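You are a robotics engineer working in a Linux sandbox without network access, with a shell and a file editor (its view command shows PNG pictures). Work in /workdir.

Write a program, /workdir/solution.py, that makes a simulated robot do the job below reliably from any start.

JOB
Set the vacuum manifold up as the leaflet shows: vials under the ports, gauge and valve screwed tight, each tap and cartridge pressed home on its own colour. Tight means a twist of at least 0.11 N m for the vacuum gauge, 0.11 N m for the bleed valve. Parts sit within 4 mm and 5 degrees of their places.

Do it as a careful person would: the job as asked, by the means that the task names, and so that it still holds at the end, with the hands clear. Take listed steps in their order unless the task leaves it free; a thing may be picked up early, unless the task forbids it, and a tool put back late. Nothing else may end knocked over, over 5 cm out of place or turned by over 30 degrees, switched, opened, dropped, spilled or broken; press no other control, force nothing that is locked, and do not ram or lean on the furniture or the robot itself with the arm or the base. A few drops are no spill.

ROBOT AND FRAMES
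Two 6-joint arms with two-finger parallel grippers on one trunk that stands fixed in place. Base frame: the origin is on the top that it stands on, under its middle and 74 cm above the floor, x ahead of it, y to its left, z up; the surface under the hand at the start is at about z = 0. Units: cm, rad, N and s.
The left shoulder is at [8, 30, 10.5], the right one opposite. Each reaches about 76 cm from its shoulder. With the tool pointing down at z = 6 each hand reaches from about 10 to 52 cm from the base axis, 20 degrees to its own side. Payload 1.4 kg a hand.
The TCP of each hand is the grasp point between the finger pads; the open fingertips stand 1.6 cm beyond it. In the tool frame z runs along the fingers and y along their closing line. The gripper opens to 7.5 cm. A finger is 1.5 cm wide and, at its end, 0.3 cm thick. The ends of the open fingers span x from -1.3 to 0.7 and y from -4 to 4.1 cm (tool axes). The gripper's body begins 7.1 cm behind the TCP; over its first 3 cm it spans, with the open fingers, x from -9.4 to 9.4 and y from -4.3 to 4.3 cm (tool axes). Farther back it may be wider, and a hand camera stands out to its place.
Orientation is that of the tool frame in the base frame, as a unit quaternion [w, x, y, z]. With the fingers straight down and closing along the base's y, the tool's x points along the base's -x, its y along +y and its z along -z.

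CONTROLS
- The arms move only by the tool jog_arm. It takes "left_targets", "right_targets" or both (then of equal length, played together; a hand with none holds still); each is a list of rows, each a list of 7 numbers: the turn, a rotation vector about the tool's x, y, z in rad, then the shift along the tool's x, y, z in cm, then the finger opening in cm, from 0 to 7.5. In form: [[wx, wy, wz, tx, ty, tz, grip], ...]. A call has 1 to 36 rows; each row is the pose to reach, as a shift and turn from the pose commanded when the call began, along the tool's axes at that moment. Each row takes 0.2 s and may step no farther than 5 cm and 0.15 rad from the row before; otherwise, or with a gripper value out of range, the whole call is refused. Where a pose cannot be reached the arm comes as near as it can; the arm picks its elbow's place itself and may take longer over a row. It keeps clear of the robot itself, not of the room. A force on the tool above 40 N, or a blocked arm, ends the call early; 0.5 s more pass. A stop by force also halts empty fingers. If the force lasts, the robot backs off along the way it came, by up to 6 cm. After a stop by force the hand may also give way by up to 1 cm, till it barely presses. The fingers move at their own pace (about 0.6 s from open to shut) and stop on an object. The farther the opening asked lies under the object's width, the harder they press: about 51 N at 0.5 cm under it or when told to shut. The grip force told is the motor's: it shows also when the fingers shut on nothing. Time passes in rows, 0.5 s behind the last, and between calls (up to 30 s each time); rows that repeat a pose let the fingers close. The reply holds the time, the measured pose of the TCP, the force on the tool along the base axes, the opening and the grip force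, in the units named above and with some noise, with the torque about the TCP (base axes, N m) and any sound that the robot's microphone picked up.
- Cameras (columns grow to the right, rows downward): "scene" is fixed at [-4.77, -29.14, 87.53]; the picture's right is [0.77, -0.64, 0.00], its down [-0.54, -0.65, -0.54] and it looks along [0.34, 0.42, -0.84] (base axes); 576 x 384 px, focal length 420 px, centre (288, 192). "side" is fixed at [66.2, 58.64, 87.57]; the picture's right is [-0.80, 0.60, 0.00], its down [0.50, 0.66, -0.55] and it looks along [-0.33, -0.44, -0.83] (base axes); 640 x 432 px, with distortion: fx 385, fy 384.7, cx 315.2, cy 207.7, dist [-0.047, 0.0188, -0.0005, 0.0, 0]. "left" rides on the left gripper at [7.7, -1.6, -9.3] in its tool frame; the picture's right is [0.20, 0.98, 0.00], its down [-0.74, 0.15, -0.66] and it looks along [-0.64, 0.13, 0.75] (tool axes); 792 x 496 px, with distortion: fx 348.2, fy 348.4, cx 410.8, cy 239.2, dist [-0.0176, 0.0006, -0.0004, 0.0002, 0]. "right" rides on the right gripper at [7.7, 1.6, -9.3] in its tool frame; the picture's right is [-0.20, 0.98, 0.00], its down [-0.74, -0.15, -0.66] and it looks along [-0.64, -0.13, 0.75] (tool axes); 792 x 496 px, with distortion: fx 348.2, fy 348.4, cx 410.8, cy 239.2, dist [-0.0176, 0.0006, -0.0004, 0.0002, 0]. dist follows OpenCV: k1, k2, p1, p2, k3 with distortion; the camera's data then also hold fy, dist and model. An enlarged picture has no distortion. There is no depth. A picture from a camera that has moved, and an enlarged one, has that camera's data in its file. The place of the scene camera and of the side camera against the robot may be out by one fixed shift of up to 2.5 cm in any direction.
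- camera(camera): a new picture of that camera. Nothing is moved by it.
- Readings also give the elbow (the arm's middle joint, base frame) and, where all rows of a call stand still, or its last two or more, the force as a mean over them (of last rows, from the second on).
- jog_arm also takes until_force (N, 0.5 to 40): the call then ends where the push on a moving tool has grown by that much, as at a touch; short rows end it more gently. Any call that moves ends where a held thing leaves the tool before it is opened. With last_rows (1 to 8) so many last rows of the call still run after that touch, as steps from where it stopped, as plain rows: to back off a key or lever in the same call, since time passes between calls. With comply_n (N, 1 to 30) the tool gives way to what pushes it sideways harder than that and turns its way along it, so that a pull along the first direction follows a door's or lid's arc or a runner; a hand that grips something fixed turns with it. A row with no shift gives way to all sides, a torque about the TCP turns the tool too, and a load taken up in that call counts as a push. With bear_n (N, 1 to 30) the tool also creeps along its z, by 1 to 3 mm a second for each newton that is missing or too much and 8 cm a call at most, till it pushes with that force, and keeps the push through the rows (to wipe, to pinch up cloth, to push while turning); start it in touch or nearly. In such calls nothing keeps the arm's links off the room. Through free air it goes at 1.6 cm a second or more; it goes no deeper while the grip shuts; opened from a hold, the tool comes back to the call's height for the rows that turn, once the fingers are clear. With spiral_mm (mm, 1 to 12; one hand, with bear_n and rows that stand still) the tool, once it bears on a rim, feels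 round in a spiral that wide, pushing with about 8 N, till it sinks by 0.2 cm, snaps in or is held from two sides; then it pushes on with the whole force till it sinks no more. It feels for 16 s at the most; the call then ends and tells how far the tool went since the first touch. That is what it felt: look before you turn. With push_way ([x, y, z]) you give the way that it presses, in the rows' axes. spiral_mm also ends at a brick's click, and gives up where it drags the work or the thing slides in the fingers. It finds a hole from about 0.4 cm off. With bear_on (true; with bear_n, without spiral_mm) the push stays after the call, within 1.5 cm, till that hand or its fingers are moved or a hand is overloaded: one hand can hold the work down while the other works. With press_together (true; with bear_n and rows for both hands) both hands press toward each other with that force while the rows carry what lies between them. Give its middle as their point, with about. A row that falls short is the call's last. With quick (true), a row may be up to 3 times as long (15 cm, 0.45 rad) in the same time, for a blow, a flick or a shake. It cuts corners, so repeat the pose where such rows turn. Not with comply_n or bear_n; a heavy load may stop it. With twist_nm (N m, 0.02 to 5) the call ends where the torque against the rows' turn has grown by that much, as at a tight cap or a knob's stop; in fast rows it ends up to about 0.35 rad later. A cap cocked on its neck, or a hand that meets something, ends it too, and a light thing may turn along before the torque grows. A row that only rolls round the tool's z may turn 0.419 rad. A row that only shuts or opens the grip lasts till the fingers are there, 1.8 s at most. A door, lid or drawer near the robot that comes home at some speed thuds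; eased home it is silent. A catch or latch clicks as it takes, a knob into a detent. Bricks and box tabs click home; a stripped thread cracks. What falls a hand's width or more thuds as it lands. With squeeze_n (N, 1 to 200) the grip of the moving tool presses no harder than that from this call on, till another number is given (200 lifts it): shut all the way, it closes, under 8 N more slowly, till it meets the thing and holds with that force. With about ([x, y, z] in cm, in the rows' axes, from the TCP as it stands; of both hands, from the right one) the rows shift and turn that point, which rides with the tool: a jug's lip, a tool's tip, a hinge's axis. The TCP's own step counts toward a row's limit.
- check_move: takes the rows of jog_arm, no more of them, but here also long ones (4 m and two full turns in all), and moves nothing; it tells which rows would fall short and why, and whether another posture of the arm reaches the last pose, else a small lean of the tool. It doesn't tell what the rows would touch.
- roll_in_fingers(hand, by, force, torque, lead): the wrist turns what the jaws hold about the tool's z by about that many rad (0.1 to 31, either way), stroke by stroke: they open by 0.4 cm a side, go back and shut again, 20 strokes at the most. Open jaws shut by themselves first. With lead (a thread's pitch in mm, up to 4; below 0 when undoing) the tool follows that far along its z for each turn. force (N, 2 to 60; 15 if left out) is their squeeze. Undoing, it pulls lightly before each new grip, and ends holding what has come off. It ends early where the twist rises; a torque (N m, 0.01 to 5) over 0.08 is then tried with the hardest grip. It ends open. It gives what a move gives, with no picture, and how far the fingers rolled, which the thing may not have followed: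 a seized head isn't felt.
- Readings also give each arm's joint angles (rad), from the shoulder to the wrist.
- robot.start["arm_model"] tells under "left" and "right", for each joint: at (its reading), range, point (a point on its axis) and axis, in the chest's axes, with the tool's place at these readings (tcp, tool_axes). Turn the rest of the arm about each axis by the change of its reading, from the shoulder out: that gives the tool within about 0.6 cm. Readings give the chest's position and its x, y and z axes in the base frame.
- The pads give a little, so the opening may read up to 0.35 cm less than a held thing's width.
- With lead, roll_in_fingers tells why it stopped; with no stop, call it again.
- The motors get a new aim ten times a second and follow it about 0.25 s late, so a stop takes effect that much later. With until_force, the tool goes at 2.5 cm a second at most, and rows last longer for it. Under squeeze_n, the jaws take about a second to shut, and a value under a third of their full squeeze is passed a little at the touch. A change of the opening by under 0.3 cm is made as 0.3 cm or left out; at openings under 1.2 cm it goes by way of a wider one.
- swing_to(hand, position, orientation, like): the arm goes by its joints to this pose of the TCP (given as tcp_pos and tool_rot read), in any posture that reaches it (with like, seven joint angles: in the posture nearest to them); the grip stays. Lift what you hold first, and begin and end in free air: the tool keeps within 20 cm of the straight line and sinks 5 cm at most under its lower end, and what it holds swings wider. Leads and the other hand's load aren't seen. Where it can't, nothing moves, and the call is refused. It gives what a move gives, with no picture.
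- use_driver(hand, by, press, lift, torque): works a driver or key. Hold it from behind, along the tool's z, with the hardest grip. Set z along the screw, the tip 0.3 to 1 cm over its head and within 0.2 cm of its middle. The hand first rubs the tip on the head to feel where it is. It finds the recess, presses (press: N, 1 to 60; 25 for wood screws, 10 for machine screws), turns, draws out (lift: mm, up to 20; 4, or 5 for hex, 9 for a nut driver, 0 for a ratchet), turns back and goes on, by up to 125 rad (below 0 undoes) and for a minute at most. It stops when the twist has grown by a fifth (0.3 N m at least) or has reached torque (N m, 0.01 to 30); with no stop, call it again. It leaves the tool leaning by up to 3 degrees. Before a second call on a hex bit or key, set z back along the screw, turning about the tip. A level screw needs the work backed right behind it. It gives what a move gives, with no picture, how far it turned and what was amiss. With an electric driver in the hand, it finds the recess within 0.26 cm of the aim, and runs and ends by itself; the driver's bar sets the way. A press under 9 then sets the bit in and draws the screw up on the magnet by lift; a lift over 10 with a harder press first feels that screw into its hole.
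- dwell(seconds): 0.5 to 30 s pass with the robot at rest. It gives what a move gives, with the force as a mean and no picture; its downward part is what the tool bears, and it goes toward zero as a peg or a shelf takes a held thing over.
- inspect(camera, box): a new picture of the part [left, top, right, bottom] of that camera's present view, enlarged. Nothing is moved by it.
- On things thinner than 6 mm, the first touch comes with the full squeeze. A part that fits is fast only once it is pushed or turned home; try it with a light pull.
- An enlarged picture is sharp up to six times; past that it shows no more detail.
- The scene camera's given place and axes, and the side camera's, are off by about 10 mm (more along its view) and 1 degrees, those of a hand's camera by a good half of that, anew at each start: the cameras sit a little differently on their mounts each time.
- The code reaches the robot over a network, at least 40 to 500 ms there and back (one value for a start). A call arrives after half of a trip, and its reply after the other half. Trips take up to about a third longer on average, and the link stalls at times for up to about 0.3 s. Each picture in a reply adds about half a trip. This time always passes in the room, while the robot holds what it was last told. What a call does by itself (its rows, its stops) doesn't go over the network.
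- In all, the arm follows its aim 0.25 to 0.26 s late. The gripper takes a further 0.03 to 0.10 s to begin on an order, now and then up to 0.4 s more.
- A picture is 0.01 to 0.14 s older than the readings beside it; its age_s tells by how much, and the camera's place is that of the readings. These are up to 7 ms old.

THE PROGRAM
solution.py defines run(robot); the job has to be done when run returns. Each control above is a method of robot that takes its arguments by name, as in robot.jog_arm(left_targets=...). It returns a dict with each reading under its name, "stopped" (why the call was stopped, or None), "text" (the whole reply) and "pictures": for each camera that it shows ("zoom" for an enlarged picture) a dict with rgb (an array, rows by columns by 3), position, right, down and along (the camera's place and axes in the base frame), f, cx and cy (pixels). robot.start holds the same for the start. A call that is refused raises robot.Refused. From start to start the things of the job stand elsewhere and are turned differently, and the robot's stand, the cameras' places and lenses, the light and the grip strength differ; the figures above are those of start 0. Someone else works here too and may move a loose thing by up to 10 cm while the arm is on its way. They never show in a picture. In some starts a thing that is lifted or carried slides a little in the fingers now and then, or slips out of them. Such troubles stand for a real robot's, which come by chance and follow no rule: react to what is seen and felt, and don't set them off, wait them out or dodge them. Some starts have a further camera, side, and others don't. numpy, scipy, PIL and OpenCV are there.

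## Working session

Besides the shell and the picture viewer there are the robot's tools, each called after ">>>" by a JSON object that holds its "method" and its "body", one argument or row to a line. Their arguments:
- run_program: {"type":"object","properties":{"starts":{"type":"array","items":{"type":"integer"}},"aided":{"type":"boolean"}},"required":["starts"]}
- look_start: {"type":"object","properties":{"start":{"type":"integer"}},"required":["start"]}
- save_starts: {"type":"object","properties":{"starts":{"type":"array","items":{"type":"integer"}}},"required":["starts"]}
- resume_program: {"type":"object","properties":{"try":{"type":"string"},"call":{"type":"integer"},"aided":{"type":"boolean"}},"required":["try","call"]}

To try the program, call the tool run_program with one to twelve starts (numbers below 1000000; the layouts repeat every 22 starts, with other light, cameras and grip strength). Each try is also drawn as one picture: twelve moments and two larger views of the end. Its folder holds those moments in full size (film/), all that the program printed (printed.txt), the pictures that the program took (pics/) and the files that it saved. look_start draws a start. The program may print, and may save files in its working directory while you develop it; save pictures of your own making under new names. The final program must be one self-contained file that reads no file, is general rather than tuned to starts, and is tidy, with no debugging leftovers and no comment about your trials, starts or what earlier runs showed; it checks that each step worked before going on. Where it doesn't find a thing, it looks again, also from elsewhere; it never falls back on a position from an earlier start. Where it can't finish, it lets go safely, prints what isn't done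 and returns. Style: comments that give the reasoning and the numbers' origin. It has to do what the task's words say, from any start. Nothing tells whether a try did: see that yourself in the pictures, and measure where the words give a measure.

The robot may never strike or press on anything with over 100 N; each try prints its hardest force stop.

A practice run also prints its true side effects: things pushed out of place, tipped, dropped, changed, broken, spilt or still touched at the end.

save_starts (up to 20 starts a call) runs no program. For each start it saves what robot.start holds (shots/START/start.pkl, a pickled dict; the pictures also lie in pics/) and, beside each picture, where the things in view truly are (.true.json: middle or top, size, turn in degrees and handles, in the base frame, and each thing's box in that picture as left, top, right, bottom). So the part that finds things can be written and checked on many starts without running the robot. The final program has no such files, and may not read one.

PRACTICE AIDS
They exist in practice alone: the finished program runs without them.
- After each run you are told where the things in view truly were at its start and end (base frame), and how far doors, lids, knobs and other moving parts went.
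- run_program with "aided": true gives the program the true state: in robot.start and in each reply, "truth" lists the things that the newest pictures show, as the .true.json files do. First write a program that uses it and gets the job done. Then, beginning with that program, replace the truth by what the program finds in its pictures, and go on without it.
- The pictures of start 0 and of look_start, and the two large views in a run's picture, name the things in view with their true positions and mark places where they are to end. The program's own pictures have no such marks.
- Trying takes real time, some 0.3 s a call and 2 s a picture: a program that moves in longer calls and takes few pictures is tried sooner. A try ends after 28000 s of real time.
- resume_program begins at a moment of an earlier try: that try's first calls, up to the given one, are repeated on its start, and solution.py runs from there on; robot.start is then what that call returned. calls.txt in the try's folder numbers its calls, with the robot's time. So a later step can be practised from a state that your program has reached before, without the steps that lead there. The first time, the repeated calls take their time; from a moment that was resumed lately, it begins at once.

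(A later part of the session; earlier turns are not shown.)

```bash
cd /workdir; ls; ls src dev runs; wc -l src/*
```

```text
dev
dump.py
dump2.py
pics
runs
shots
solution.py
src
start0
tools_montage.py
v
dev:
S1.pkl
S2.pkl
S3.pkl
S4.pkl
V.pkl
V2.pkl
__pycache__
dv.py
e1.py
exp0.py
fake.py
g1.py
g2.py
g3.py
g4.py
g5.py
g6.py
g7.py
g8.py
h1.py
h2.py
harness.py
k1.py
kin0.py
ld.py
m1.py
m2.py
m3.py
m4.py
m5.py
m6.py
o1.py
p1.py
p10.py
p2.py
p3.py
p4.py
p5.py
p6.py
p7.py
p8.py
p9.py
t1.py
t2.py
vis0.py

runs:
003_start2
004_start0
004_start1
004_start2
004_start3
005_start1
005_start23
005_start45
006_start0
006_start10
006_start13
006_start19
006_start2
006_start7
007_start0
007_start10
007_start19
007_start2
007_start7

src:
__pycache__
a_geom.py
b_vision.py
c_shapes.py
d_calib.py
e_world.py
f_arm.py
g_plan.py
h_eyes.py
j_survey.py
      0 src/__pycache__
    187 src/a_geom.py
    317 src/b_vision.py
    206 src/c_shapes.py
    170 src/d_calib.py
    152 src/e_world.py
    142 src/f_arm.py
    193 src/g_plan.py
    160 src/h_eyes.py
    174 src/j_survey.py
   1701 total
```

```bash
cd /workdir; cat src/a_geom.py src/b_vision.py
```

```text
import functools
import itertools
import os
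os.environ.setdefault("OPENBLAS_NUM_THREADS", "1")      # the matrices are small: threads only cost time

import cv2
import numpy as np
from scipy.optimize import least_squares
from scipy.spatial.transform import Rotation

cv2.setNumThreads(1)
PI = np.pi
EX, EY, EZ = np.eye(3)
norm = np.linalg.norm


# ======================================================================================
# Poses (4 x 4, cm). A twist is [turn x y z, shift x y z]. All of it works on stacks too.
# ======================================================================================

def unit(v):
    v = np.asarray(v, float)
    return v / np.maximum(norm(v, axis=-1, keepdims=True), 1e-12)


def skew(v):
    v = np.asarray(v, float)
    S = np.zeros(v.shape[:-1] + (3, 3))
    S[..., 2, 1], S[..., 0, 2], S[..., 1, 0] = v[..., 0], v[..., 1], v[..., 2]
    return S - np.swapaxes(S, -1, -2)


def rot(v):
    """Rotation matrix of a rotation vector."""
    v = np.asarray(v, float)
    angle = norm(v, axis=-1)[..., None, None]
    S = skew(unit(v))
    return np.eye(3) + np.sin(angle) * S + (1 - np.cos(angle)) * (S @ S)


def pose(R=np.eye(3), p=(0, 0, 0)):
    R, p = np.asarray(R, float), np.asarray(p, float)
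    M = np.zeros(np.broadcast_shapes(R.shape[:-2], p.shape[:-1]) + (4, 4))
    M[..., :3, :3], M[..., :3, 3], M[..., 3, 3] = R, p, 1
    return M


def shift(*p):
    return pose(p=p[0] if len(p) == 1 else p)


def turn(axis, angle):
    return pose(rot(np.multiply.outer(angle, axis)))


def flat(x, y, yaw=0.0, z=0.0):
    return shift(x, y, z) @ turn(EZ, yaw)


def yaw_of(M):
    return np.arctan2(M[..., 1, 0], M[..., 0, 0])


def wrap(angle):
    return (angle + PI) % (2 * PI) - PI


def inv(M):
    R = np.swapaxes(M[..., :3, :3], -1, -2)
    return pose(R, -(R @ M[..., :3, 3:])[..., 0])


def apply(M, P):
    """Points (n x 3) moved by a pose, or by each of a stack of poses."""
    P = np.asarray(P, float)
    if P.ndim == 1:
        return M[..., :3, :3] @ P + M[..., :3, 3]
    return P @ np.swapaxes(M[..., :3, :3], -1, -2) + M[..., None, :3, 3]


def from_twist(v):
    v = np.asarray(v, float)
    return pose(rot(v[..., :3]), v[..., 3:])


def to_twist(M):
    turns = Rotation.from_matrix(M[..., :3, :3].reshape(-1, 3, 3)).as_rotvec()
    return np.concatenate([turns.reshape(M.shape[:-2] + (3,)), M[..., :3, 3]], -1)


def adjoint(M):
    """Takes a small twist in the frame M to the same motion in the frame that M is given in."""
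    A = np.zeros(M.shape[:-2] + (6, 6))
    A[..., :3, :3] = A[..., 3:, 3:] = M[..., :3, :3]
    A[..., 3:, :3] = skew(M[..., :3, 3]) @ M[..., :3, :3]
    return A


def frame(z, x, p=(0, 0, 0)):
    """The pose with this z axis whose x axis is as near to x as may be."""
    z = unit(z)
    y = unit(np.cross(z, x))
    return pose(np.stack(np.broadcast_arrays(np.cross(y, z), y, z), -1), p)


def angle_between(a, b):
    return np.arccos(np.clip((unit(a) * unit(b)).sum(-1), -1, 1))


def spread(turns, shifts):
    """Covariance of a twist from its standard deviations (degrees, cm), each one number or three."""
    return np.diag(np.r_[np.radians(np.broadcast_to(turns, 3)), np.broadcast_to(shifts, 3)] ** 2)


# ======================================================================================
# The arms as drawn. Lengths and limits are read off robot.start["arm_model"].
# q = base yaw, shoulder, elbow, wrist pitch, wrist yaw, roll; all zero points the arm up.
# ======================================================================================

SIDES = {"left": 1, "right": -1}
UPPER, FORE, FORE_BEND, WRIST = 26.4, 25.224, 0.2402, 7.4
TCP_OFFSET = np.array([4.4, 0, 16.63])                  # from where the last two axes cross
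LINKS = np.array([[6, 30, 10.5], [2, 0, 0], [0, 0, UPPER],
                  [-FORE * np.sin(FORE_BEND), 0, FORE * np.cos(FORE_BEND)], [0, 0, WRIST], [0, 0, 0]])
AXES = [2, 1, 1, 1, 0, 2]
Q_LOW = np.array([-2.583, -1.535, 0.035, -1.535, -1.535, -2.059])
Q_HIGH = np.array([2.583, 2.059, 3.054, 1.535, 1.535, 2.059])


def joints_of(side, reading):
    j, s = np.asarray(reading, float), SIDES[side]
    return np.array([-s * j[0], j[1], j[3], j[4], -s * (j[5] - PI / 2), -s * j[6]])


def reading_of(side, q):
    s = SIDES[side]
    return [float(v) for v in (-s * q[0], q[1], 0, q[2], q[3], PI / 2 - s * q[4], -s * q[5])]


def chain(side, q, flaws=None):
    """Frames of the six links and of the tool. flaws: a small pose error before each joint."""
    q = np.asarray(q, float)
    frames, M = [], np.eye(4)
    for j, axis in enumerate(AXES):
        step = shift(LINKS[j] * [1, SIDES[side], 1])
        J = np.zeros(q.shape[:-1] + (4, 4))
        a, b = (axis + 1) % 3, (axis + 2) % 3
        J[..., axis, axis] = J[..., 3, 3] = 1
        J[..., a, a] = J[..., b, b] = np.cos(q[..., j])
        J[..., b, a] = np.sin(q[..., j])
        J[..., a, b] = -J[..., b, a]
        M = M @ (step if flaws is None else step @ flaws[j]) @ J
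        frames.append(M)
    return frames + [M @ shift(TCP_OFFSET)]


def forward(side, q):
    return chain(side, q)[-1]


def inverse(side, M):
    """Joint angles for tool poses (elbow up) and the least room to a limit (rad; below 0: no reach)."""
    R = M[..., :3, :3]
    W = M[..., :3, 3] - R @ TCP_OFFSET - LINKS[0] * [1, SIDES[side], 1]
    yaw = np.arctan2(W[..., 1], W[..., 0])
    c, s = np.cos(yaw), np.sin(yaw)
    ahead = c[..., None] * R[..., 0, :] + s[..., None] * R[..., 1, :]      # rows of R in the arm's plane
    across = c[..., None] * R[..., 1, :] - s[..., None] * R[..., 0, :]
    swing = -np.arcsin(np.clip(across[..., 2], -1, 1))
    pitch = (np.arctan2(ahead[..., 2], R[..., 2, 2]) + 1.2) % (2 * PI) - 1.2
    roll = np.arctan2(across[..., 0], across[..., 1])
    r = np.hypot(W[..., 0], W[..., 1]) - LINKS[1, 0] - WRIST * np.sin(pitch)
    h = W[..., 2] - WRIST * np.cos(pitch)
    cos = (r * r + h * h - UPPER ** 2 - FORE ** 2) / (2 * UPPER * FORE)
    bend = np.arccos(np.clip(cos, -1, 1))
    shoulder = np.arctan2(r, h) - np.arctan2(FORE * np.sin(bend), UPPER + FORE * np.cos(bend))
    q = np.stack([yaw, shoulder, bend + FORE_BEND, pitch - shoulder - bend - FORE_BEND, swing, roll], -1)
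    room = np.minimum(q - Q_LOW, Q_HIGH - q).min(-1)
    # A nearly straight elbow, or a wrist near the base axis, makes the joints race: count both as limits.
    return q, np.minimum.reduce([room, (0.97 - cos) * 2, (np.hypot(W[..., 0], W[..., 1]) - 7) / 20])


def jacobian(side, q, point=(0, 0, 0)):
    """Turn (rad) of the tool and shift (cm) of a point on it, along the base axes, for a radian of each joint."""
    F = chain(side, q)
    axes = np.array([M[:3, axis] for M, axis in zip(F, AXES)])
    return np.vstack([axes.T, np.cross(axes, apply(F[-1], point) - [M[:3, 3] for M in F[:6]]).T])
from a_geom import *  #dev


# ======================================================================================
# Pictures, shapes, and the fit of a shape's edges to pictures
# ======================================================================================

# Brightness and two colour differences. They are linear in R, G, B, so blur does not move an edge.
OPPONENT = np.array([[1 / 3, 1 / 3, 1 / 3], [0.7, -0.7, 0], [0.4, 0.4, -0.8]], np.float32)
# What lies inside an edge, against outside. The fourth channel is the faint green of glass.
LIGHT, DARK, GLASS, ANY = np.eye(4)[0], -np.eye(4)[0], np.eye(4)[3], np.zeros(4)


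def tint(rgb):
    v = OPPONENT @ np.array(rgb, float)
    return unit([0, v[1], v[2], 0])


COLOURS = {"red": tint([175, 30, 30]), "yellow": tint([205, 165, 25]), "green": tint([30, 125, 60]),
           "blue": tint([25, 65, 165]), "purple": tint([105, 45, 150])}       # in the ports' order
BRASS = tint([170, 115, 20])


class Picture:
    """One picture with its camera's data. pose is the best knowledge of where the camera stood."""

    def __init__(self, data, balance=None):
        self.rgb = data["rgb"]
        self.f, self.fy = data["f"], data.get("fy", data["f"])
        self.centre = np.array([data["cx"], data["cy"]])
        self.dist = np.array(data.get("dist", np.zeros(5)), float)
        u, _, v = np.linalg.svd(np.array([data["right"], data["down"], data["along"]]).T)
        self.given = self.pose = pose(u @ v, data["position"])
        self.size = np.array(self.rgb.shape[1::-1])
        self.balance = self.grey_balance() if balance is None else balance
        self.side = self.q = self.opening = None

    def grey_balance(self):
        """Gains that make the bench, which fills most of a picture, grey."""
        px = self.rgb[::6, ::6].reshape(-1, 3).astype(float)
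        grey = (px.min(1) > 0.6 * px.max(1)) & (px.max(1) < 250) & (px.mean(1) > np.percentile(px.mean(1), 40))
        middle = np.median(px[grey], 0) if grey.sum() > 50 else np.ones(3)
        return (middle.mean() / middle).astype(np.float32)

    @property
    def image(self):
        return channels(self)

    def pixels(self, P):
        """Pixels of points given in the camera's frame."""
        z = np.maximum(P[..., 2], 0.3)
        x, y = np.clip(P[..., 0] / z, -3, 3), np.clip(P[..., 1] / z, -3, 3)
        k1, k2, p1, p2, _ = self.dist
        r = x * x + y * y
        g = 1 + r * (k1 + k2 * r)
        return np.stack([self.f * (x * g + 2 * p1 * x * y + p2 * (r + 2 * x * x)),
                         self.fy * (y * g + p1 * (r + 2 * y * y) + 2 * p2 * x * y)], -1) + self.centre

    def project(self, P):
        return self.pixels((np.asarray(P, float) - self.pose[:3, 3]) @ self.pose[:3, :3])

    def inside(self, uv, border=3):
        return ((uv > border) & (uv < self.size - 1 - border)).all(-1)

    def rays(self, uv):
        K = np.array([[self.f, 0, self.centre[0]], [0, self.fy, self.centre[1]], [0, 0, 1]])
        xy = cv2.undistortPoints(np.asarray(uv, float).reshape(-1, 1, 2), K, self.dist)[:, 0]
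        return unit(np.c_[xy, np.ones(len(xy))] @ self.pose[:3, :3].T)

    def on_level(self, uv, z):
        d = self.rays(uv)
        return self.pose[:3, 3] + d * ((z - self.pose[2, 3]) / np.minimum(d[:, 2], -0.02))[:, None]


@functools.lru_cache(maxsize=6)
def channels(picture):
    smooth = cv2.GaussianBlur(picture.rgb.astype(np.float32), (0, 0), 0.7)
    # Glass is about 4 % greener than what lies behind it. The logarithm makes that the same in the shade.
    logs = cv2.log(cv2.transform(cv2.GaussianBlur(smooth, (0, 0), 1.1), np.c_[np.diag(picture.balance), [8] * 3]))
    green = np.clip(cv2.transform(logs, np.float32([[-0.6, 1, -0.4]])), -0.05, 0.12) * 700
    return cv2.merge([cv2.transform(smooth, OPPONENT * picture.balance), green])


def sample(image, uv):
    """The image's values at pixels uv (rows x columns x 2), interpolated."""
    return cv2.remap(image, np.ascontiguousarray(uv, np.float32), None, cv2.INTER_LINEAR,
                     borderMode=cv2.BORDER_REPLICATE)


class Solid:
    """A box, or a cone along z, round the origin of M. planes: rows (normal, offset) that bound it there."""

    def __init__(self, M, half, planes, is_round):
        self.M, self.half, self.planes, self.is_round = M, np.asarray(half, float), planes, is_round
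        self.centre, self.radius = M[:3, 3], norm(self.half[is_round:])
        self.normals = planes[:, :3] @ M[:3, :3].T
        self.offsets = planes[:, 3] + self.normals @ self.centre
        self.extent = np.minimum(np.abs(M[:3, :3]) @ self.half, self.radius)

    def moved(self, M):
        return Solid(M @ self.M, self.half, self.planes, self.is_round)

    def gap(self, P):
        """Distance of points from the body (a cone counts with its wide end); below 0 inside."""
        d = np.abs((P - self.centre) @ self.M[:3, :3])
        if self.is_round:
            d = np.stack([np.hypot(d[..., 0], d[..., 1]), d[..., 2]], -1)
        d = d - self.half[self.is_round:]
        return norm(np.maximum(d, 0), axis=-1) + np.minimum(d.max(-1), 0)

    def hides(self, P, eye, skin=0.03):
        """Which of the points lie behind the body, shrunk by skin, as seen from eye."""
        start = P @ self.normals.T - self.offsets + skin
        slope = (eye - P) @ self.normals.T
        t = -start / np.where(np.abs(slope) < 1e-9, 1e-9, slope)
        return np.where(slope < 0, t, 0).max(-1, initial=0) < np.where(slope >= 0, t, 1).min(-1, initial=1)


def box(x, y, z):
    low, high = np.array([x, y, z], float).T
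    half = (high - low) / 2
    return Solid(shift(low + half), half, np.c_[np.r_[np.eye(3), -np.eye(3)], np.r_[half, half]], 0)


def cone(z0, z1, r0, r1=None, x=0.0, y=0.0):
    r1 = r0 if r1 is None else r1
    a, r, h = np.arange(16) * PI / 8, max(r0, r1), (z1 - z0) / 2
    sides = unit(np.c_[np.cos(a), np.sin(a), np.full(16, (r0 - r1) / (2 * h))])
    planes = np.c_[np.r_[sides, [EZ, -EZ]], np.r_[np.full(16, sides[0, 0] * (r0 + r1) / 2), h, h]]
    return Solid(shift(x, y, z0 + h), [r, r, h], planes, 1)


def rod(a, b, radius):
    return cone(0, norm(b - a), radius).moved(frame(b - a, [0.3, 0.5, 0.1], a))


def hidden(solids, P, eye, skin=0.03):
    out = np.zeros(len(P), bool)
    ray = P - eye
    length = np.maximum((ray * ray).sum(1), 1e-9)
    for s in solids:
        t = np.clip(ray @ (s.centre - eye) / length, 0, 1)
        near = np.flatnonzero(~out & (norm(eye + t[:, None] * ray - s.centre, axis=1) < s.radius))
        if len(near):
            out[near] = s.hides(P[near], eye, skin)
    return out


# An edge is a table with a row for each point on it: place, tangent, the way out, what lies inside.
NO_EDGES = np.zeros((0, 13))


def edge_rows(P, tangent, out, look):
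    return np.hstack([np.broadcast_to(v, (len(P), np.shape(v)[-1])) for v in (P, tangent, out, look)])


def moved_edges(M, rows):
    return np.hstack([apply(M, rows[:, :3]), rows[:, 3:6] @ M[:3, :3].T, rows[:, 6:9] @ M[:3, :3].T, rows[:, 9:]])


def line(a, b, n, out=EZ, look=ANY):
    a, b = np.array(a, float), np.array(b, float)
    return edge_rows(a + np.outer((np.arange(n) + 0.5) / n, b - a), unit(b - a), out, look)


def circle(x, y, z, r, n, look=ANY):
    a = (np.arange(n) + 0.5) * 2 * PI / n
    out = np.c_[np.cos(a), np.sin(a), np.zeros(n)]
    return edge_rows([x, y, z] + r * out, np.cross(EZ, out), out, look)


def rectangle(x, y, z, nx, ny, look=ANY, corner=0.3):
    """A level rectangle, without its corners, which are rounded."""
    return np.vstack([line([x[0] + corner, y[k], z], [x[1] - corner, y[k], z], nx, (2 * k - 1) * EY, look)
                      for k in (0, 1)] +
                     [line([x[k], y[0] + corner, z], [x[k], y[1] - corner, z], ny, (2 * k - 1) * EX, look)
                      for k in (0, 1)])


def flanks(eye, z0, z1, r0, r1, n, look=ANY, x=0.0, y=0.0):
    """The two outlines of a cone along z, as seen from eye."""
    v = eye - [x, y, z0]
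    cos = (r0 + (r1 - r0) / (z1 - z0) * v[2]) / max(np.hypot(v[0], v[1]), 1e-6)
    if abs(cos) >= 0.98:
        return NO_EDGES
    rows = []
    for a in np.arctan2(v[1], v[0]) + np.arccos(cos) * np.array([-1, 1]):
        out = np.array([np.cos(a), np.sin(a), 0])
        rows.append(line([x, y, z0] + r0 * out, [x, y, z1] + r1 * out, n, out, look))
    return np.vstack(rows)


class Shape:
    """A thing's solids and edges in its own frame. curved(eye) gives the edges that depend on the view;
    faint is the least contrast that counts as an edge."""

    def __init__(self, solids, edges=(), curved=None, faint=1.0, clear=False):
        self.solids, self.curved, self.faint, self.clear = list(solids), curved, faint, clear
        self.edges = np.vstack([NO_EDGES, *edges])

    def seen_from(self, eye):
        rows = self.edges if self.curved is None else np.vstack([self.edges, self.curved(eye)])
        return rows if self.clear else rows[~hidden(self.solids, rows[:, :3], eye)]

    def placed(self, M):
        return [s.moved(M) for s in self.solids]


class Outline:
    """The edges of a shape at pose M that a picture should show: pixels, normals and looks."""

    def __init__(self, picture, shape, M, screens=()):
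        self.picture, self.faint = picture, shape.faint
        rows = shape.seen_from(apply(inv(M), picture.pose[:3, 3]))
        self.all = len(rows)
        to_camera = inv(picture.pose) @ M
        P = apply(to_camera, rows[:, :3])
        keep = (P[:, 2] > 2) & picture.inside(picture.pixels(P))
        keep[keep] = ~hidden(screens, apply(M, rows[keep, :3]), picture.pose[:3, 3], -0.1)
        self.rows = rows[keep]
        self.points, self.look = self.rows[:, :3], self.rows[:, 9:]
        self.place(M)

    def place(self, M):
        to_camera = inv(self.picture.pose) @ M
        self.uv, along, out = self.picture.pixels(apply(to_camera, np.vstack(
            [self.points, self.points + 0.01 * self.rows[:, 3:6], self.points + 0.01 * self.rows[:, 6:9]]))
        ).reshape(3, -1, 2)
        normal = unit((along - self.uv)[:, ::-1] * [1, -1])
        self.normal = normal * np.where((normal * (out - self.uv)).sum(1) < 0, -1, 1)[:, None]

    def contrast(self, reach, step=0.5):
        """How well the picture shows each edge at offsets along its normal (1: a fair edge)."""
        gap = max(1, round(1 / step))
        offsets = np.arange(-round(reach / step) - gap, round(reach / step) + gap + 1) * step
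        v = sample(self.picture.image, self.uv[:, None] + offsets[:, None] * self.normal[:, None])
        change = v[:, :-2 * gap] - v[:, 2 * gap:]
        strength = np.where(self.look.any(1)[:, None], (change * self.look[:, None]).sum(2),
                            norm(change[..., :3], axis=2))
        # A fair edge steps by 5 % of the brightness round it, and by more than the grain.
        return offsets[gap:-gap], strength / (2.5 + 0.05 * v[:, gap:-gap, 0]) / self.faint

    def match(self, reach):
        """For each point the offset (px) of the edge that it most likely is, and whether there is one."""
        offsets, c = self.contrast(reach + 0.5, max(0.5, reach / 16))
        peak = (c[:, 1:-1] >= c[:, :-2]) & (c[:, 1:-1] > c[:, 2:]) & (c[:, 1:-1] > 1)
        merit = peak * np.sqrt(np.abs(c[:, 1:-1])) * np.exp(-0.5 * (offsets[1:-1] / (0.7 * reach)) ** 2)
        k, i = np.arange(len(c)), merit.argmax(1) + 1
        a, b, d = c[k, i - 1], c[k, i], c[k, i + 1]
        fine = 0.5 * (a - d) / np.minimum(a - 2 * b + d, -1e-6) * (offsets[1] - offsets[0])
        return offsets[i] + np.clip(fine, -1, 1), peak.any(1)

    def jacobian(self, M):
        """Pixels along the normal for each unit of a twist in the shape's frame."""
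        to_camera = inv(self.picture.pose) @ M
        P = apply(to_camera, self.points)
        g = self.normal * self.picture.f / P[:, 2:]
        g = np.c_[g, -(g * P[:, :2]).sum(1) / P[:, 2]] @ to_camera[:3, :3]
        return np.c_[np.cross(self.points, g), g]


class Fit:
    """pose; info: what the pictures tell about it; seen: edge points in view; score: the share found."""

    def __init__(self, M, info, seen, score):
        self.pose, self.info, self.seen, self.score = M, info, seen, score


def fit(shape, M, pictures, prior, reaches=(8, 5, 3, 2), screens=lambda picture: (), mean=None):
    """Move a shape from M till its edges lie on the pictures' edges. prior: covariance round mean (or M)."""
    mean = M if mean is None else mean
    stiffness = np.linalg.inv(prior)
    info, seen, found = np.zeros((6, 6)), 0, 0
    for n, reach in enumerate(reaches):
        if n % 2 == 0:
            outlines = [o for o in (Outline(p, shape, M, screens(p)) for p in pictures) if len(o.points) > 3]
        if not outlines:
            return Fit(M, np.zeros((6, 6)), 0, 0.0)
        J, error, seen = [], [], 0
        for o in outlines:
            o.place(M)
            offset, ok = o.match(reach)
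            J.append(o.jacobian(M)[ok])
            error.append(offset[ok])
            seen += len(ok)
        J, error = np.vstack(J), np.concatenate(error)
        back, x = to_twist(inv(M) @ mean), np.zeros(6)
        # Neighbouring points err alike, so each counts as no better than 1.5 px.
        for width in np.array([2, 1.4, 1, 1, 1]) * max(0.5, reach / 4):
            weight = 1 / (1 + ((error - J @ x) / width) ** 2) ** 2 / max(1.5, reach / 2) ** 2
            info = J.T @ (J * weight[:, None])
            x = np.linalg.solve(info + stiffness, J.T @ (weight * error) + stiffness @ back)
        M = M @ from_twist(x)
        found = (np.abs(error - J @ x) < reaches[-1] / 2).sum()
    return Fit(M, info, seen, found / max(seen, 1))


def slide(shape, M, picture, reach, screens=(), keep=1):
    """Poses that show the shape slid across the picture (by up to reach px) onto the best matches."""
    o = Outline(picture, shape, M, screens)
    if len(o.points) < 8:
        return [M]
    step = max(1.5, reach / 14)
    grid = np.arange(-reach, reach + 0.1, step)
    moves = np.stack(np.meshgrid(grid, grid), -1).reshape(-1, 2)
    pick = slice(None, None, max(1, len(o.points) // 150))
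    uv, normal, look = o.uv[pick] + moves[:, None], o.normal[pick] * step * 0.8, o.look[pick]
    a, b = sample(picture.image, uv - normal), sample(picture.image, uv + normal)
    c = np.where(look.any(1), ((a - b) * look).sum(2), 0.6 * norm((a - b)[..., :3], axis=2))
    merit = np.tanh(np.maximum(c, -2) / (2.5 + 0.025 * (a + b)[..., 0]) / (3 * shape.faint)).mean(1)
    middle = apply(inv(picture.pose) @ M, o.points.mean(0))
    out = []
    for _ in range(keep):
        best = moves[merit.argmax()]
        merit[norm(moves - best, axis=1) < 3 * step] = -1
        out.append(shift(picture.pose[:3, :2] @ best * middle[2] / picture.f) @ M)
    return out
```

```bash
cd /workdir; cat src/c_shapes.py src/d_calib.py
```

```text
from b_vision import *  #dev


# ======================================================================================
# The things of the kit. Sizes are measured in calibrated hand pictures, to about 0.03 cm.
# Each frame has z = 0 at the thing's foot and z up as it is to stand in the end.
# ======================================================================================

def span(half, middle=0.0):
    return middle - half, middle + half


def turned_edges(eye, profile, looks, step):
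    """The outline of a turned part. profile: (radius, z) from foot to top; looks: one for each stretch."""
    rows, profile = [], np.array(profile, float)
    normals = unit(np.diff(profile, axis=0)[:, ::-1] * [1, -1])
    for k, look in enumerate(looks):
        (r0, z0), (r1, z1) = profile[k:k + 2]
        if z1 - z0 > 0.25:
            rows.append(flanks(eye, z0, z1, r0, r1, max(3, round((z1 - z0) / step)), look))
        if k and normals[k - 1, 0] * normals[k, 1] - normals[k - 1, 1] * normals[k, 0] > 0.2:
            # A rim is an outline where one of its two faces is turned to the eye and the other is not.
            rim = circle(0, 0, z0, r0, max(12, round(2 * PI * r0 / step)), look)
            faces = [rim[:, 6:9] * n[0] + EZ * n[1] for n in normals[k - 1:k + 1]]
            a, b = ((f * unit(eye - rim[:, :3])).sum(1) for f in faces)
            rim[:, 6:9] = unit(faces[0] + faces[1])
            rows.append(rim[a * b < 0])
    return np.vstack(rows)


def turned(profile, looks, marks=(), extra=(), step=0.2, faint=1.0):
    """A round part. marks: (z, radius, look above it) of lines painted round it."""
    solids = [cone(z0, z1, r0, r1) for (r0, z0), (r1, z1) in zip(profile, profile[1:]) if z1 > z0]
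    rings = [circle(0, 0, z, r, 24, look) for z, r, look in marks]
    for ring in rings:
        ring[:, 6:9] = -EZ
    return Shape(solids, [*rings, *extra], lambda eye: turned_edges(eye, profile, looks, step), faint)


def box_outline(eye, x, y, z, n, look=ANY):
    """Those edges of a box where a face that is turned to the eye meets one that is not."""
    rows, ends = [], np.array([x, y, z], float)
    for k in range(3):
        i, j = (k + 1) % 3, (k + 2) % 3
        for s, t in ((0, 0), (0, 1), (1, 0), (1, 1)):
            if ((eye[i] > ends[i, s]) == s) != ((eye[j] > ends[j, t]) == t):
                a, out = np.zeros((2, 3)), np.zeros(3)
                a[:, k], a[:, i], a[:, j], out[[i, j]] = ends[k] + [0.08, -0.08], ends[i, s], ends[j, t], [s - .5, t - .5]
                rows.append(line(*a, n, out, look))
    return np.vstack([NO_EDGES, *rows])


def tap_shape(colour, tip=0.78, r_tip=0.17, r_root=0.19, r=0.6, step=2.42, r_top=0.54, top=3.58, out=1.28, low=1.07,
              high=2.2, thick=0.18):
    """The lever points along x."""
    profile = [(0, 0), (r_tip, 0), (r_root, tip), (r - 0.05, tip), (r, tip + 0.08), (r, step), (r_top, step),
               (r_top, top), (0, top)]
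    body = turned(profile, [colour] * 8, step=0.15)
    lever = box((0.5, out), span(thick), (low, high))
    return Shape(body.solids + [lever], [],
                 lambda eye: np.vstack([body.curved(eye), box_outline(eye, (r, out), span(thick), (low, high), 6)]))


def cartridge_shape(colour, tip=0.75, r_tip=0.18, r_root=0.21, neck=0.455, shoulder=1.07, r=0.8, paint=3.79,
                    flange=7.22, r_flange=1.045, top=7.4):
    profile = [(0, 0), (r_tip, 0), (r_root, tip), (neck, tip), (r, shoulder), (r, paint), (r, flange),
               (r_flange, flange), (r_flange, top), (0, top)]
    return turned(profile, [ANY] * 5 + [colour] * 4, [(paint, r, colour)])


def vial_shape(r=0.8, foot=0.27, r_foot=0.6, low=5.4, high=6.63, top=7.5):
    profile = [(0, 0), (r_foot, 0), (r, foot), (r, low), (r, high), (r, top), (0, top)]
    dim = DARK + 0.2 * GLASS
    return turned(profile, [dim, dim, dim, ANY, dim, dim], [(low, r, -dim), (high, r, dim)], step=0.15, faint=0.6)


def valve_shape(r_stem=0.42, stem=0.6, r_hex=0.78, knob=1.5, r=1.32, top=3.17):
    profile = [(0, 0), (r_stem, 0), (r_stem, stem), (r_hex, stem), (r_hex, knob), (r, knob), (r, top), (0, top)]
    return turned(profile, [BRASS] * 7, extra=[circle(0, 0, top, 0.27, 12, DARK)])


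def gauge_shape(r_stem=0.425, stem=0.6, r_hex=0.8, back=1.5, r_back=1.6, low=1.67, r=2.085, high=3.15, r_top=1.96,
                top=3.3, dial=1.87):
    profile = [(0, 0), (r_stem, 0), (r_stem, stem), (r_hex, stem), (r_hex, back), (r_back, back), (r, low), (r, high),
               (r_top, top), (0, top)]
    return turned(profile, [BRASS] * 4 + [DARK] * 5, extra=[circle(0, 0, top, dial, 40, LIGHT)], step=0.25)


def handle(x, y, z):
    """The flat grip of the rack or the cover: its solid and its edges."""
    posts = [line([a, b, z[0] + 0.3], [a, b, z[1] - 0.3], 4, unit([a, b - np.mean(y), 0])) for a in x for b in y]
    return box(x, y, z), np.vstack([rectangle(x, y, z[1], 8, 2), *posts])


PORTS = [np.array([3.8 * k, -2.42]) for k in range(-2, 3)]     # in the cover, and the holes under them in the rack
BOSSES = {"gauge": np.array([-7.2, 3.18]), "valve": np.array([7.2, 3.18])}
COVER_UNDER, COVER_TOP, PORT_TOP, BOSS_TOP = 2.0, 3.2, 4.05, 4.1
RACK_FLOOR, RACK_TOP = 0.25, 4.6


def cover_shape():
    x, y = span(11.22), span(5.72)
    grip, edges = handle(span(2.48), span(0.55, 1.8), (COVER_TOP, 6.15))
    solids = [box(x, y, (COVER_UNDER, COVER_TOP)), grip]
    edges = [edges, rectangle(x, y, COVER_TOP, 26, 13), rectangle(x, y, COVER_UNDER, 16, 8)]
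    for port, colour in zip(PORTS, COLOURS.values()):
        solids.append(cone(COVER_TOP, PORT_TOP, 0.7, x=port[0], y=port[1]))
        edges += [circle(*port, COVER_TOP, 1.36, 28, colour), circle(*port, PORT_TOP, 0.17, 8, DARK),
                  circle(*port, PORT_TOP, 0.71, 12, LIGHT)]
    for boss in BOSSES.values():
        solids.append(cone(COVER_TOP, BOSS_TOP, 1, x=boss[0], y=boss[1]))
        edges += [circle(*boss, BOSS_TOP, 0.99, 20), circle(*boss, COVER_TOP, 0.99, 20, BRASS),
                  circle(*boss, BOSS_TOP, 0.575, 12, DARK)]
    return Shape(solids, edges)


def rack_shape():
    x, y = span(10.36), span(4.87)
    grip, edges = handle(span(2.02), span(0.55, 1.28), (RACK_TOP, 8.77))
    edges = [edges, rectangle(x, y, RACK_TOP, 26, 13), rectangle(x, y, 1.25, 12, 6, LIGHT),
             rectangle(x, y, RACK_FLOOR, 12, 6, LIGHT)] + [circle(*hole, RACK_TOP, 0.82, 20, DARK) for hole in PORTS]
    return Shape([box(x, y, (z - 0.2, z)) for z in (RACK_TOP, 1.25, RACK_FLOOR)] + [grip], edges)


TANK_HALF, TANK_TOP, TANK_WALL, TANK_FLOOR = (11.22, 5.72), 10.0, 0.7, 0.7


def tank_shape():
    """The hose barb points along x and the label is on the side toward -y."""
    a, b = TANK_HALF
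    to_barb = frame(EX, EZ, [a, 2.5, 2.9])
    barb = [(0, 0), (0.78, 0), (0.78, 0.5), (0.4, 0.5), (0.4, 2.6), (0, 2.6)]

    def outline(eye):
        # Of the glass only the outline is sure: within it all is a little darker and greener.
        rows, look = [], DARK + 0.3 * GLASS
        for k, (half, other) in enumerate(((a, b), (b, a))):
            for s in (-1, 1):
                out, along = s * np.eye(3)[k], np.eye(3)[1 - k] * (other - 1)
                for z, up in ((TANK_TOP - 0.1, 1), (0.05, -1)):
                    if (eye @ out > half) != ((eye[2] - z) * up > 0):
                        middle = out * (half - 0.05) + z * EZ
                        rows.append(line(middle - along, middle + along, 60 if k else 30, out + up * EZ, look))
        for s, t in ((1, 1), (1, -1), (-1, 1), (-1, -1)):
            sides = flanks(eye, 0.7, TANK_TOP - 0.7, 0.6, 0.6, 24, look, s * (a - 0.6), t * (b - 0.6))
            rows.append(sides[(sides[:, 6] * s > 0) & (sides[:, 7] * t > 0)])
        hose = turned_edges(apply(inv(to_barb), eye), barb, [ANY] * 5, 0.25)
        return np.vstack(rows + [moved_edges(to_barb, hose)])

    label = moved_edges(frame(-EY, EX, [0, -b, 1.97]), rectangle(span(5.52), span(0.72), 0, 24, 5, corner=0.1))
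    walls = [box(span(TANK_WALL / 2, s * (a - TANK_WALL / 2)), span(b), (0, TANK_TOP)) for s in (-1, 1)]
    walls += [box(span(a), span(TANK_WALL / 2, s * (b - TANK_WALL / 2)), (0, TANK_TOP)) for s in (-1, 1)]
    return Shape(walls + [cone(0, 2.6, 0.78).moved(to_barb)], [label], outline, faint=0.35, clear=True)


def leaflet_shape():
    """A card of 42 x 30 cm on a stand. It faces along -x and leans back by 30 degrees."""
    card = turn(EY, 0.52) @ frame(-EX, -EY)
    solids = [box(span(21.2), (0, 30.4), (-0.5, 0)).moved(card), box((6, 20), span(21.2), (0, 9))]
    return Shape(solids, [moved_edges(card, rectangle(span(21.18), (0.2, 30.4), 0, 40, 30, LIGHT))], clear=True)


# The grey holder blocks are screwed to the bench: x, y, half length, height, holes' pitch, radius and number.
HOLDERS = [(0, 0, 11.01, 3.0, 4.2, 0.805, 5), (9, 0, 11.01, 3.0, 4.2, 0.765, 5),
           (-9, 0, 11.01, 1.5, 4.2, 0.165, 5), (6.5, 27.02, 7.01, 1.5, 8.0, 0.5, 2)]
HOLDER_HOLES = np.array([[x, y + pitch * (k - (n - 1) / 2), height, r]
                         for x, y, _, height, pitch, r, n in HOLDERS for k in range(n)])


def holders_shape():
    solids, edges = [], [circle(*hole, 20 if hole[3] > 0.4 else 8, DARK) for hole in HOLDER_HOLES]
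    for x, y, half, height, *_ in HOLDERS:
        solids.append(box(span(2.01, x), span(half, y), (0, height)))
        edges += [rectangle(span(2.01, x), span(half, y), height, 4, 14),
                  rectangle(span(2.01, x), span(half, y), 0, 3, 8, DARK)]
    return Shape(solids, edges)


def walls_shape():
    """The bench stands in a corner of the room. In the holders' frame, as they are screwed to the bench."""
    return Shape([box((-70, 60), (-45, -35.3), (0, 120)), box((34, 50), (-45, 120), (0, 120))])


def unseen_shape():
    """Till all is found, the hands keep off all that may be there: the tank is 10 cm high, the leaflet 26."""
    return Shape([box((12, 90), (-90, 90), (0, 12)), box((53, 90), (-90, 90), (0, 28))])


# The hand, in the tool's frame. Its tips touch the bench 1.27 cm beyond the TCP that is read.
TIP = 1.27


def fingers_shape(opening):
    """The fingers' outline as the hand's own camera sees it when they are open."""
    edges = []
    for s in (-1, 1):
        pad = np.array([[-0.54, 0, 1.07], [-1.31, -0.02, 0.12], [-2.46, 0.04, -1.13], [-3.66, 0.12, -2.53],
                        [-4.86, 0.23, -3.63]])
        back = np.array([[0.74, 0.24, 0.97], [0.74, 0.47, -0.33], [0.74, 0.69, -1.53], [0.74, 1.665, -3.83],
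                         [0.74, 2.42, -5.63]])
        end = np.array([[0.44, 0, TIP], [-0.16, 0, TIP], [0.64, 0.08, TIP], [0.64, 0.2, TIP]])
        pad, back, end = ((P + [0, opening / 2, 0]) * [1, s, 1] for P in (pad, back, end))
        edges += [line(a, b, 7, -s * EY, DARK) for a, b in zip(pad, pad[1:])]
        edges += [line(a, b, 7, s * EY, DARK) for a, b in zip(back, back[1:])]
        edges += [line(*end[:2], 5, -s * EY, DARK), line(*end[2:], 6, EZ, DARK)]
    return Shape([], edges)
from c_shapes import *  #dev


# ======================================================================================
# Self-calibration. The readings come from the motors, so the hand is degrees and
# millimetres off them. Every sighting of a thing ties the arm's flaws to that thing's
# pose; least squares over all sightings gives both.
# ======================================================================================

# The hand cameras as the pictures' data place them on the tool.
MOUNTS = {"left": from_twist([-0.600, -0.488, 1.3035, 7.77, -1.59, -9.345]),
          "right": from_twist([-0.516, -0.631, 1.6895, 7.79, 1.60, -9.24])}


def flaw_prior():
    """Each flaw's mean and spread: a joint's zero is off by degrees, a link hardly at all, and all arms sag alike."""
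    sizes = [np.r_[np.radians([0.4, 0.5, 2.0]), 0.5, 0.5, 0.4]]
    sizes += [np.r_[np.radians(np.where(np.arange(3) == axis, 2.5, 0.12)), 0.05, 0.05, 0.05] for axis in AXES[1:]]
    sizes = np.concatenate(sizes + [np.r_[np.radians([0.5] * 3), 0.5, 0.5, 0.8], np.full(3, 0.006)])
    mean = np.zeros(len(sizes))
    mean[[1, 5, 42, 43, 44]] = -0.015, -0.26, 0.012, -0.006, 0.010
    return mean, sizes


class ArmModel:
    """One arm as it really is. x: a twist before each joint, one of the camera, the sag of three joints."""

    MEAN, SPREAD = flaw_prior()

    def __init__(self, side):
        self.side = side
        self.set(self.MEAN)

    def set(self, x):
        self.x = x
        self.flaws = from_twist(x[:36].reshape(6, 6))
        self.mount = MOUNTS[self.side] @ from_twist(x[36:42])

    @staticmethod
    def weight(q):
        """The lever of the hand's weight about shoulder, elbow and wrist, as a share of its largest."""
        lean = np.sin(np.cumsum(q[..., 1:4], -1)) * [UPPER, FORE, 15]
        return np.cumsum(lean[..., ::-1], -1)[..., ::-1] / [66, 40, 15]

    def frames(self, q):
        q = np.array(q, float)
        q[..., 1:4] += self.x[42:] * self.weight(q)
        return chain(self.side, q, self.flaws)

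    def tool(self, q):
        return self.frames(q)[-1]

    def camera(self, q):
        return self.tool(q) @ self.mount

    def solve(self, M, rounds=3):
        """Joint readings at which the tool truly is at M, and the room to the limits."""
        q, room = inverse(self.side, M)
        for _ in range(rounds):
            q, room = inverse(self.side, forward(self.side, q) @ inv(self.tool(q)) @ M)
        return q, room

    def camera_jacobian(self, q):
        """The camera's pose, and its motion (a twist in the base frame) for each unit of x."""
        F = self.frames(q)
        camera = F[-1] @ self.mount
        before = [np.broadcast_to(np.eye(4), camera.shape)] + F[:5]
        parts = [adjoint(M @ shift(LINKS[j] * [1, SIDES[self.side], 1]) @ self.flaws[j]) for j, M in enumerate(before)]
        sag = np.stack([parts[j][..., 1] for j in (1, 2, 3)], -1) * self.weight(q)[..., None, :]
        return camera, np.concatenate(parts + [adjoint(camera), sag], -1)


class Mark:
    """A thing for as long as it stands still. level: how well it is known to stand upright on the bench."""

    def __init__(self, M, level=None):
        self.pose, self.first, self.level = M, M, level

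    def prior(self):
        if self.level is None:
            return self.first, np.linalg.inv(spread(20, 10))
        tilt, height, z = self.level
        return flat(*self.pose[:2, 3], yaw_of(self.pose), z), np.linalg.inv(spread([tilt, tilt, 60], [30, 30, height]))


class Survey:
    """Both arms' flaws and the marks' poses, from all sightings so far."""

    # What the model leaves unexplained of a hand's pose.
    REST = spread(0.1, 0.035)

    def __init__(self):
        self.arms = {side: ArmModel(side) for side in SIDES}
        self.size = len(ArmModel.SPREAD)
        self.sightings = {side: [] for side in SIDES}
        self.finger_sightings = {side: [] for side in SIDES}
        self.marks = []
        self.covariance = np.diag(np.tile(ArmModel.SPREAD ** 2, 2))

    def add(self, picture, mark, result):
        """result: the fit of the mark's shape to that picture alone."""
        seen = inv(picture.pose) @ result.pose
        A = adjoint(inv(self.arms[picture.side].mount @ seen))
        play = np.linalg.inv(A @ self.REST @ A.T)
        weight = result.info - result.info @ np.linalg.solve(result.info + play, result.info)
        self.sightings[picture.side].append((picture.q, mark, seen, weight))
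        if mark not in self.marks:
            self.marks.append(mark)

    def add_fingers(self, picture, result):
        self.finger_sightings[picture.side].append((inv(picture.pose) @ result.pose, result.info))

    def columns(self, side):
        return np.arange(self.size) + self.size * list(SIDES).index(side)

    def solve(self, rounds=2):
        n = 2 * self.size
        for _ in range(rounds):
            H, g = np.zeros((n + 6 * len(self.marks),) * 2), np.zeros(n + 6 * len(self.marks))

            def take(columns, J, W, error):
                # A sighting that is far out is most likely a false one: it counts the less for it.
                W = W / (1 + error @ W @ error / 30)
                H[np.ix_(columns, columns)] += J.T @ W @ J
                g[columns] -= J.T @ W @ error

            for k, mark in enumerate(self.marks):
                mean, W = mark.prior()
                at = slice(n + 6 * k, n + 6 * k + 6)
                H[at, at] += W
                g[at] -= W @ to_twist(inv(mean) @ mark.pose)
            for side, arm in self.arms.items():
                own = self.columns(side)
                H[own, own] += ArmModel.SPREAD ** -2
                g[own] -= (arm.x - ArmModel.MEAN) * ArmModel.SPREAD ** -2
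                for seen, W in self.finger_sightings[side]:
                    take(own[36:42], -adjoint(arm.mount), W, to_twist(inv(arm.mount @ seen)))
                if self.sightings[side]:
                    q, marks, seen, weights = zip(*self.sightings[side])
                    cameras, J = arm.camera_jacobian(np.array(q))
                    poses = np.array([m.pose for m in marks])
                    errors, J = to_twist(inv(cameras @ np.array(seen)) @ poses), -adjoint(inv(poses)) @ J
                    for i, mark in enumerate(marks):
                        take(np.r_[own, n + 6 * self.marks.index(mark) + np.arange(6)], np.c_[J[i], np.eye(6)],
                             weights[i], errors[i])
            self.covariance = np.linalg.inv(H)
            step = self.covariance @ g
            for side, arm in self.arms.items():
                arm.set(arm.x + step[self.columns(side)])
            for k, mark in enumerate(self.marks):
                mark.pose = mark.pose @ from_twist(step[n + 6 * k:n + 6 * k + 6])

    def doubt(self, side, q, M, mark=None):
        """Covariance (in its own frame) of where a thing at M lies against the hand in the postures q."""
        arm = self.arms[side]
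        camera, J = arm.camera_jacobian(q)
        J, columns = -adjoint(inv(M)) @ J, self.columns(side)
        first = 2 * self.size + 6 * (self.marks.index(mark) if mark in self.marks else len(self.covariance))
        if first < len(self.covariance):
            J = np.concatenate([J, np.broadcast_to(np.eye(6), J.shape[:-1] + (6,))], -1)
            columns = np.r_[columns, first + np.arange(6)]
        A = adjoint(inv(M) @ camera @ inv(arm.mount))
        return J @ self.covariance[np.ix_(columns, columns)] @ J.swapaxes(-1, -2) + A @ self.REST @ A.swapaxes(-1, -2)

    def update(self, picture):
        """Give a hand's picture the camera pose that the present calibration tells."""
        if picture.q is None:  #dev
            picture.q = inverse(picture.side, picture.given @ inv(MOUNTS[picture.side]))[0]  #dev
        picture.pose = self.arms[picture.side].camera(picture.q)
        return picture
```

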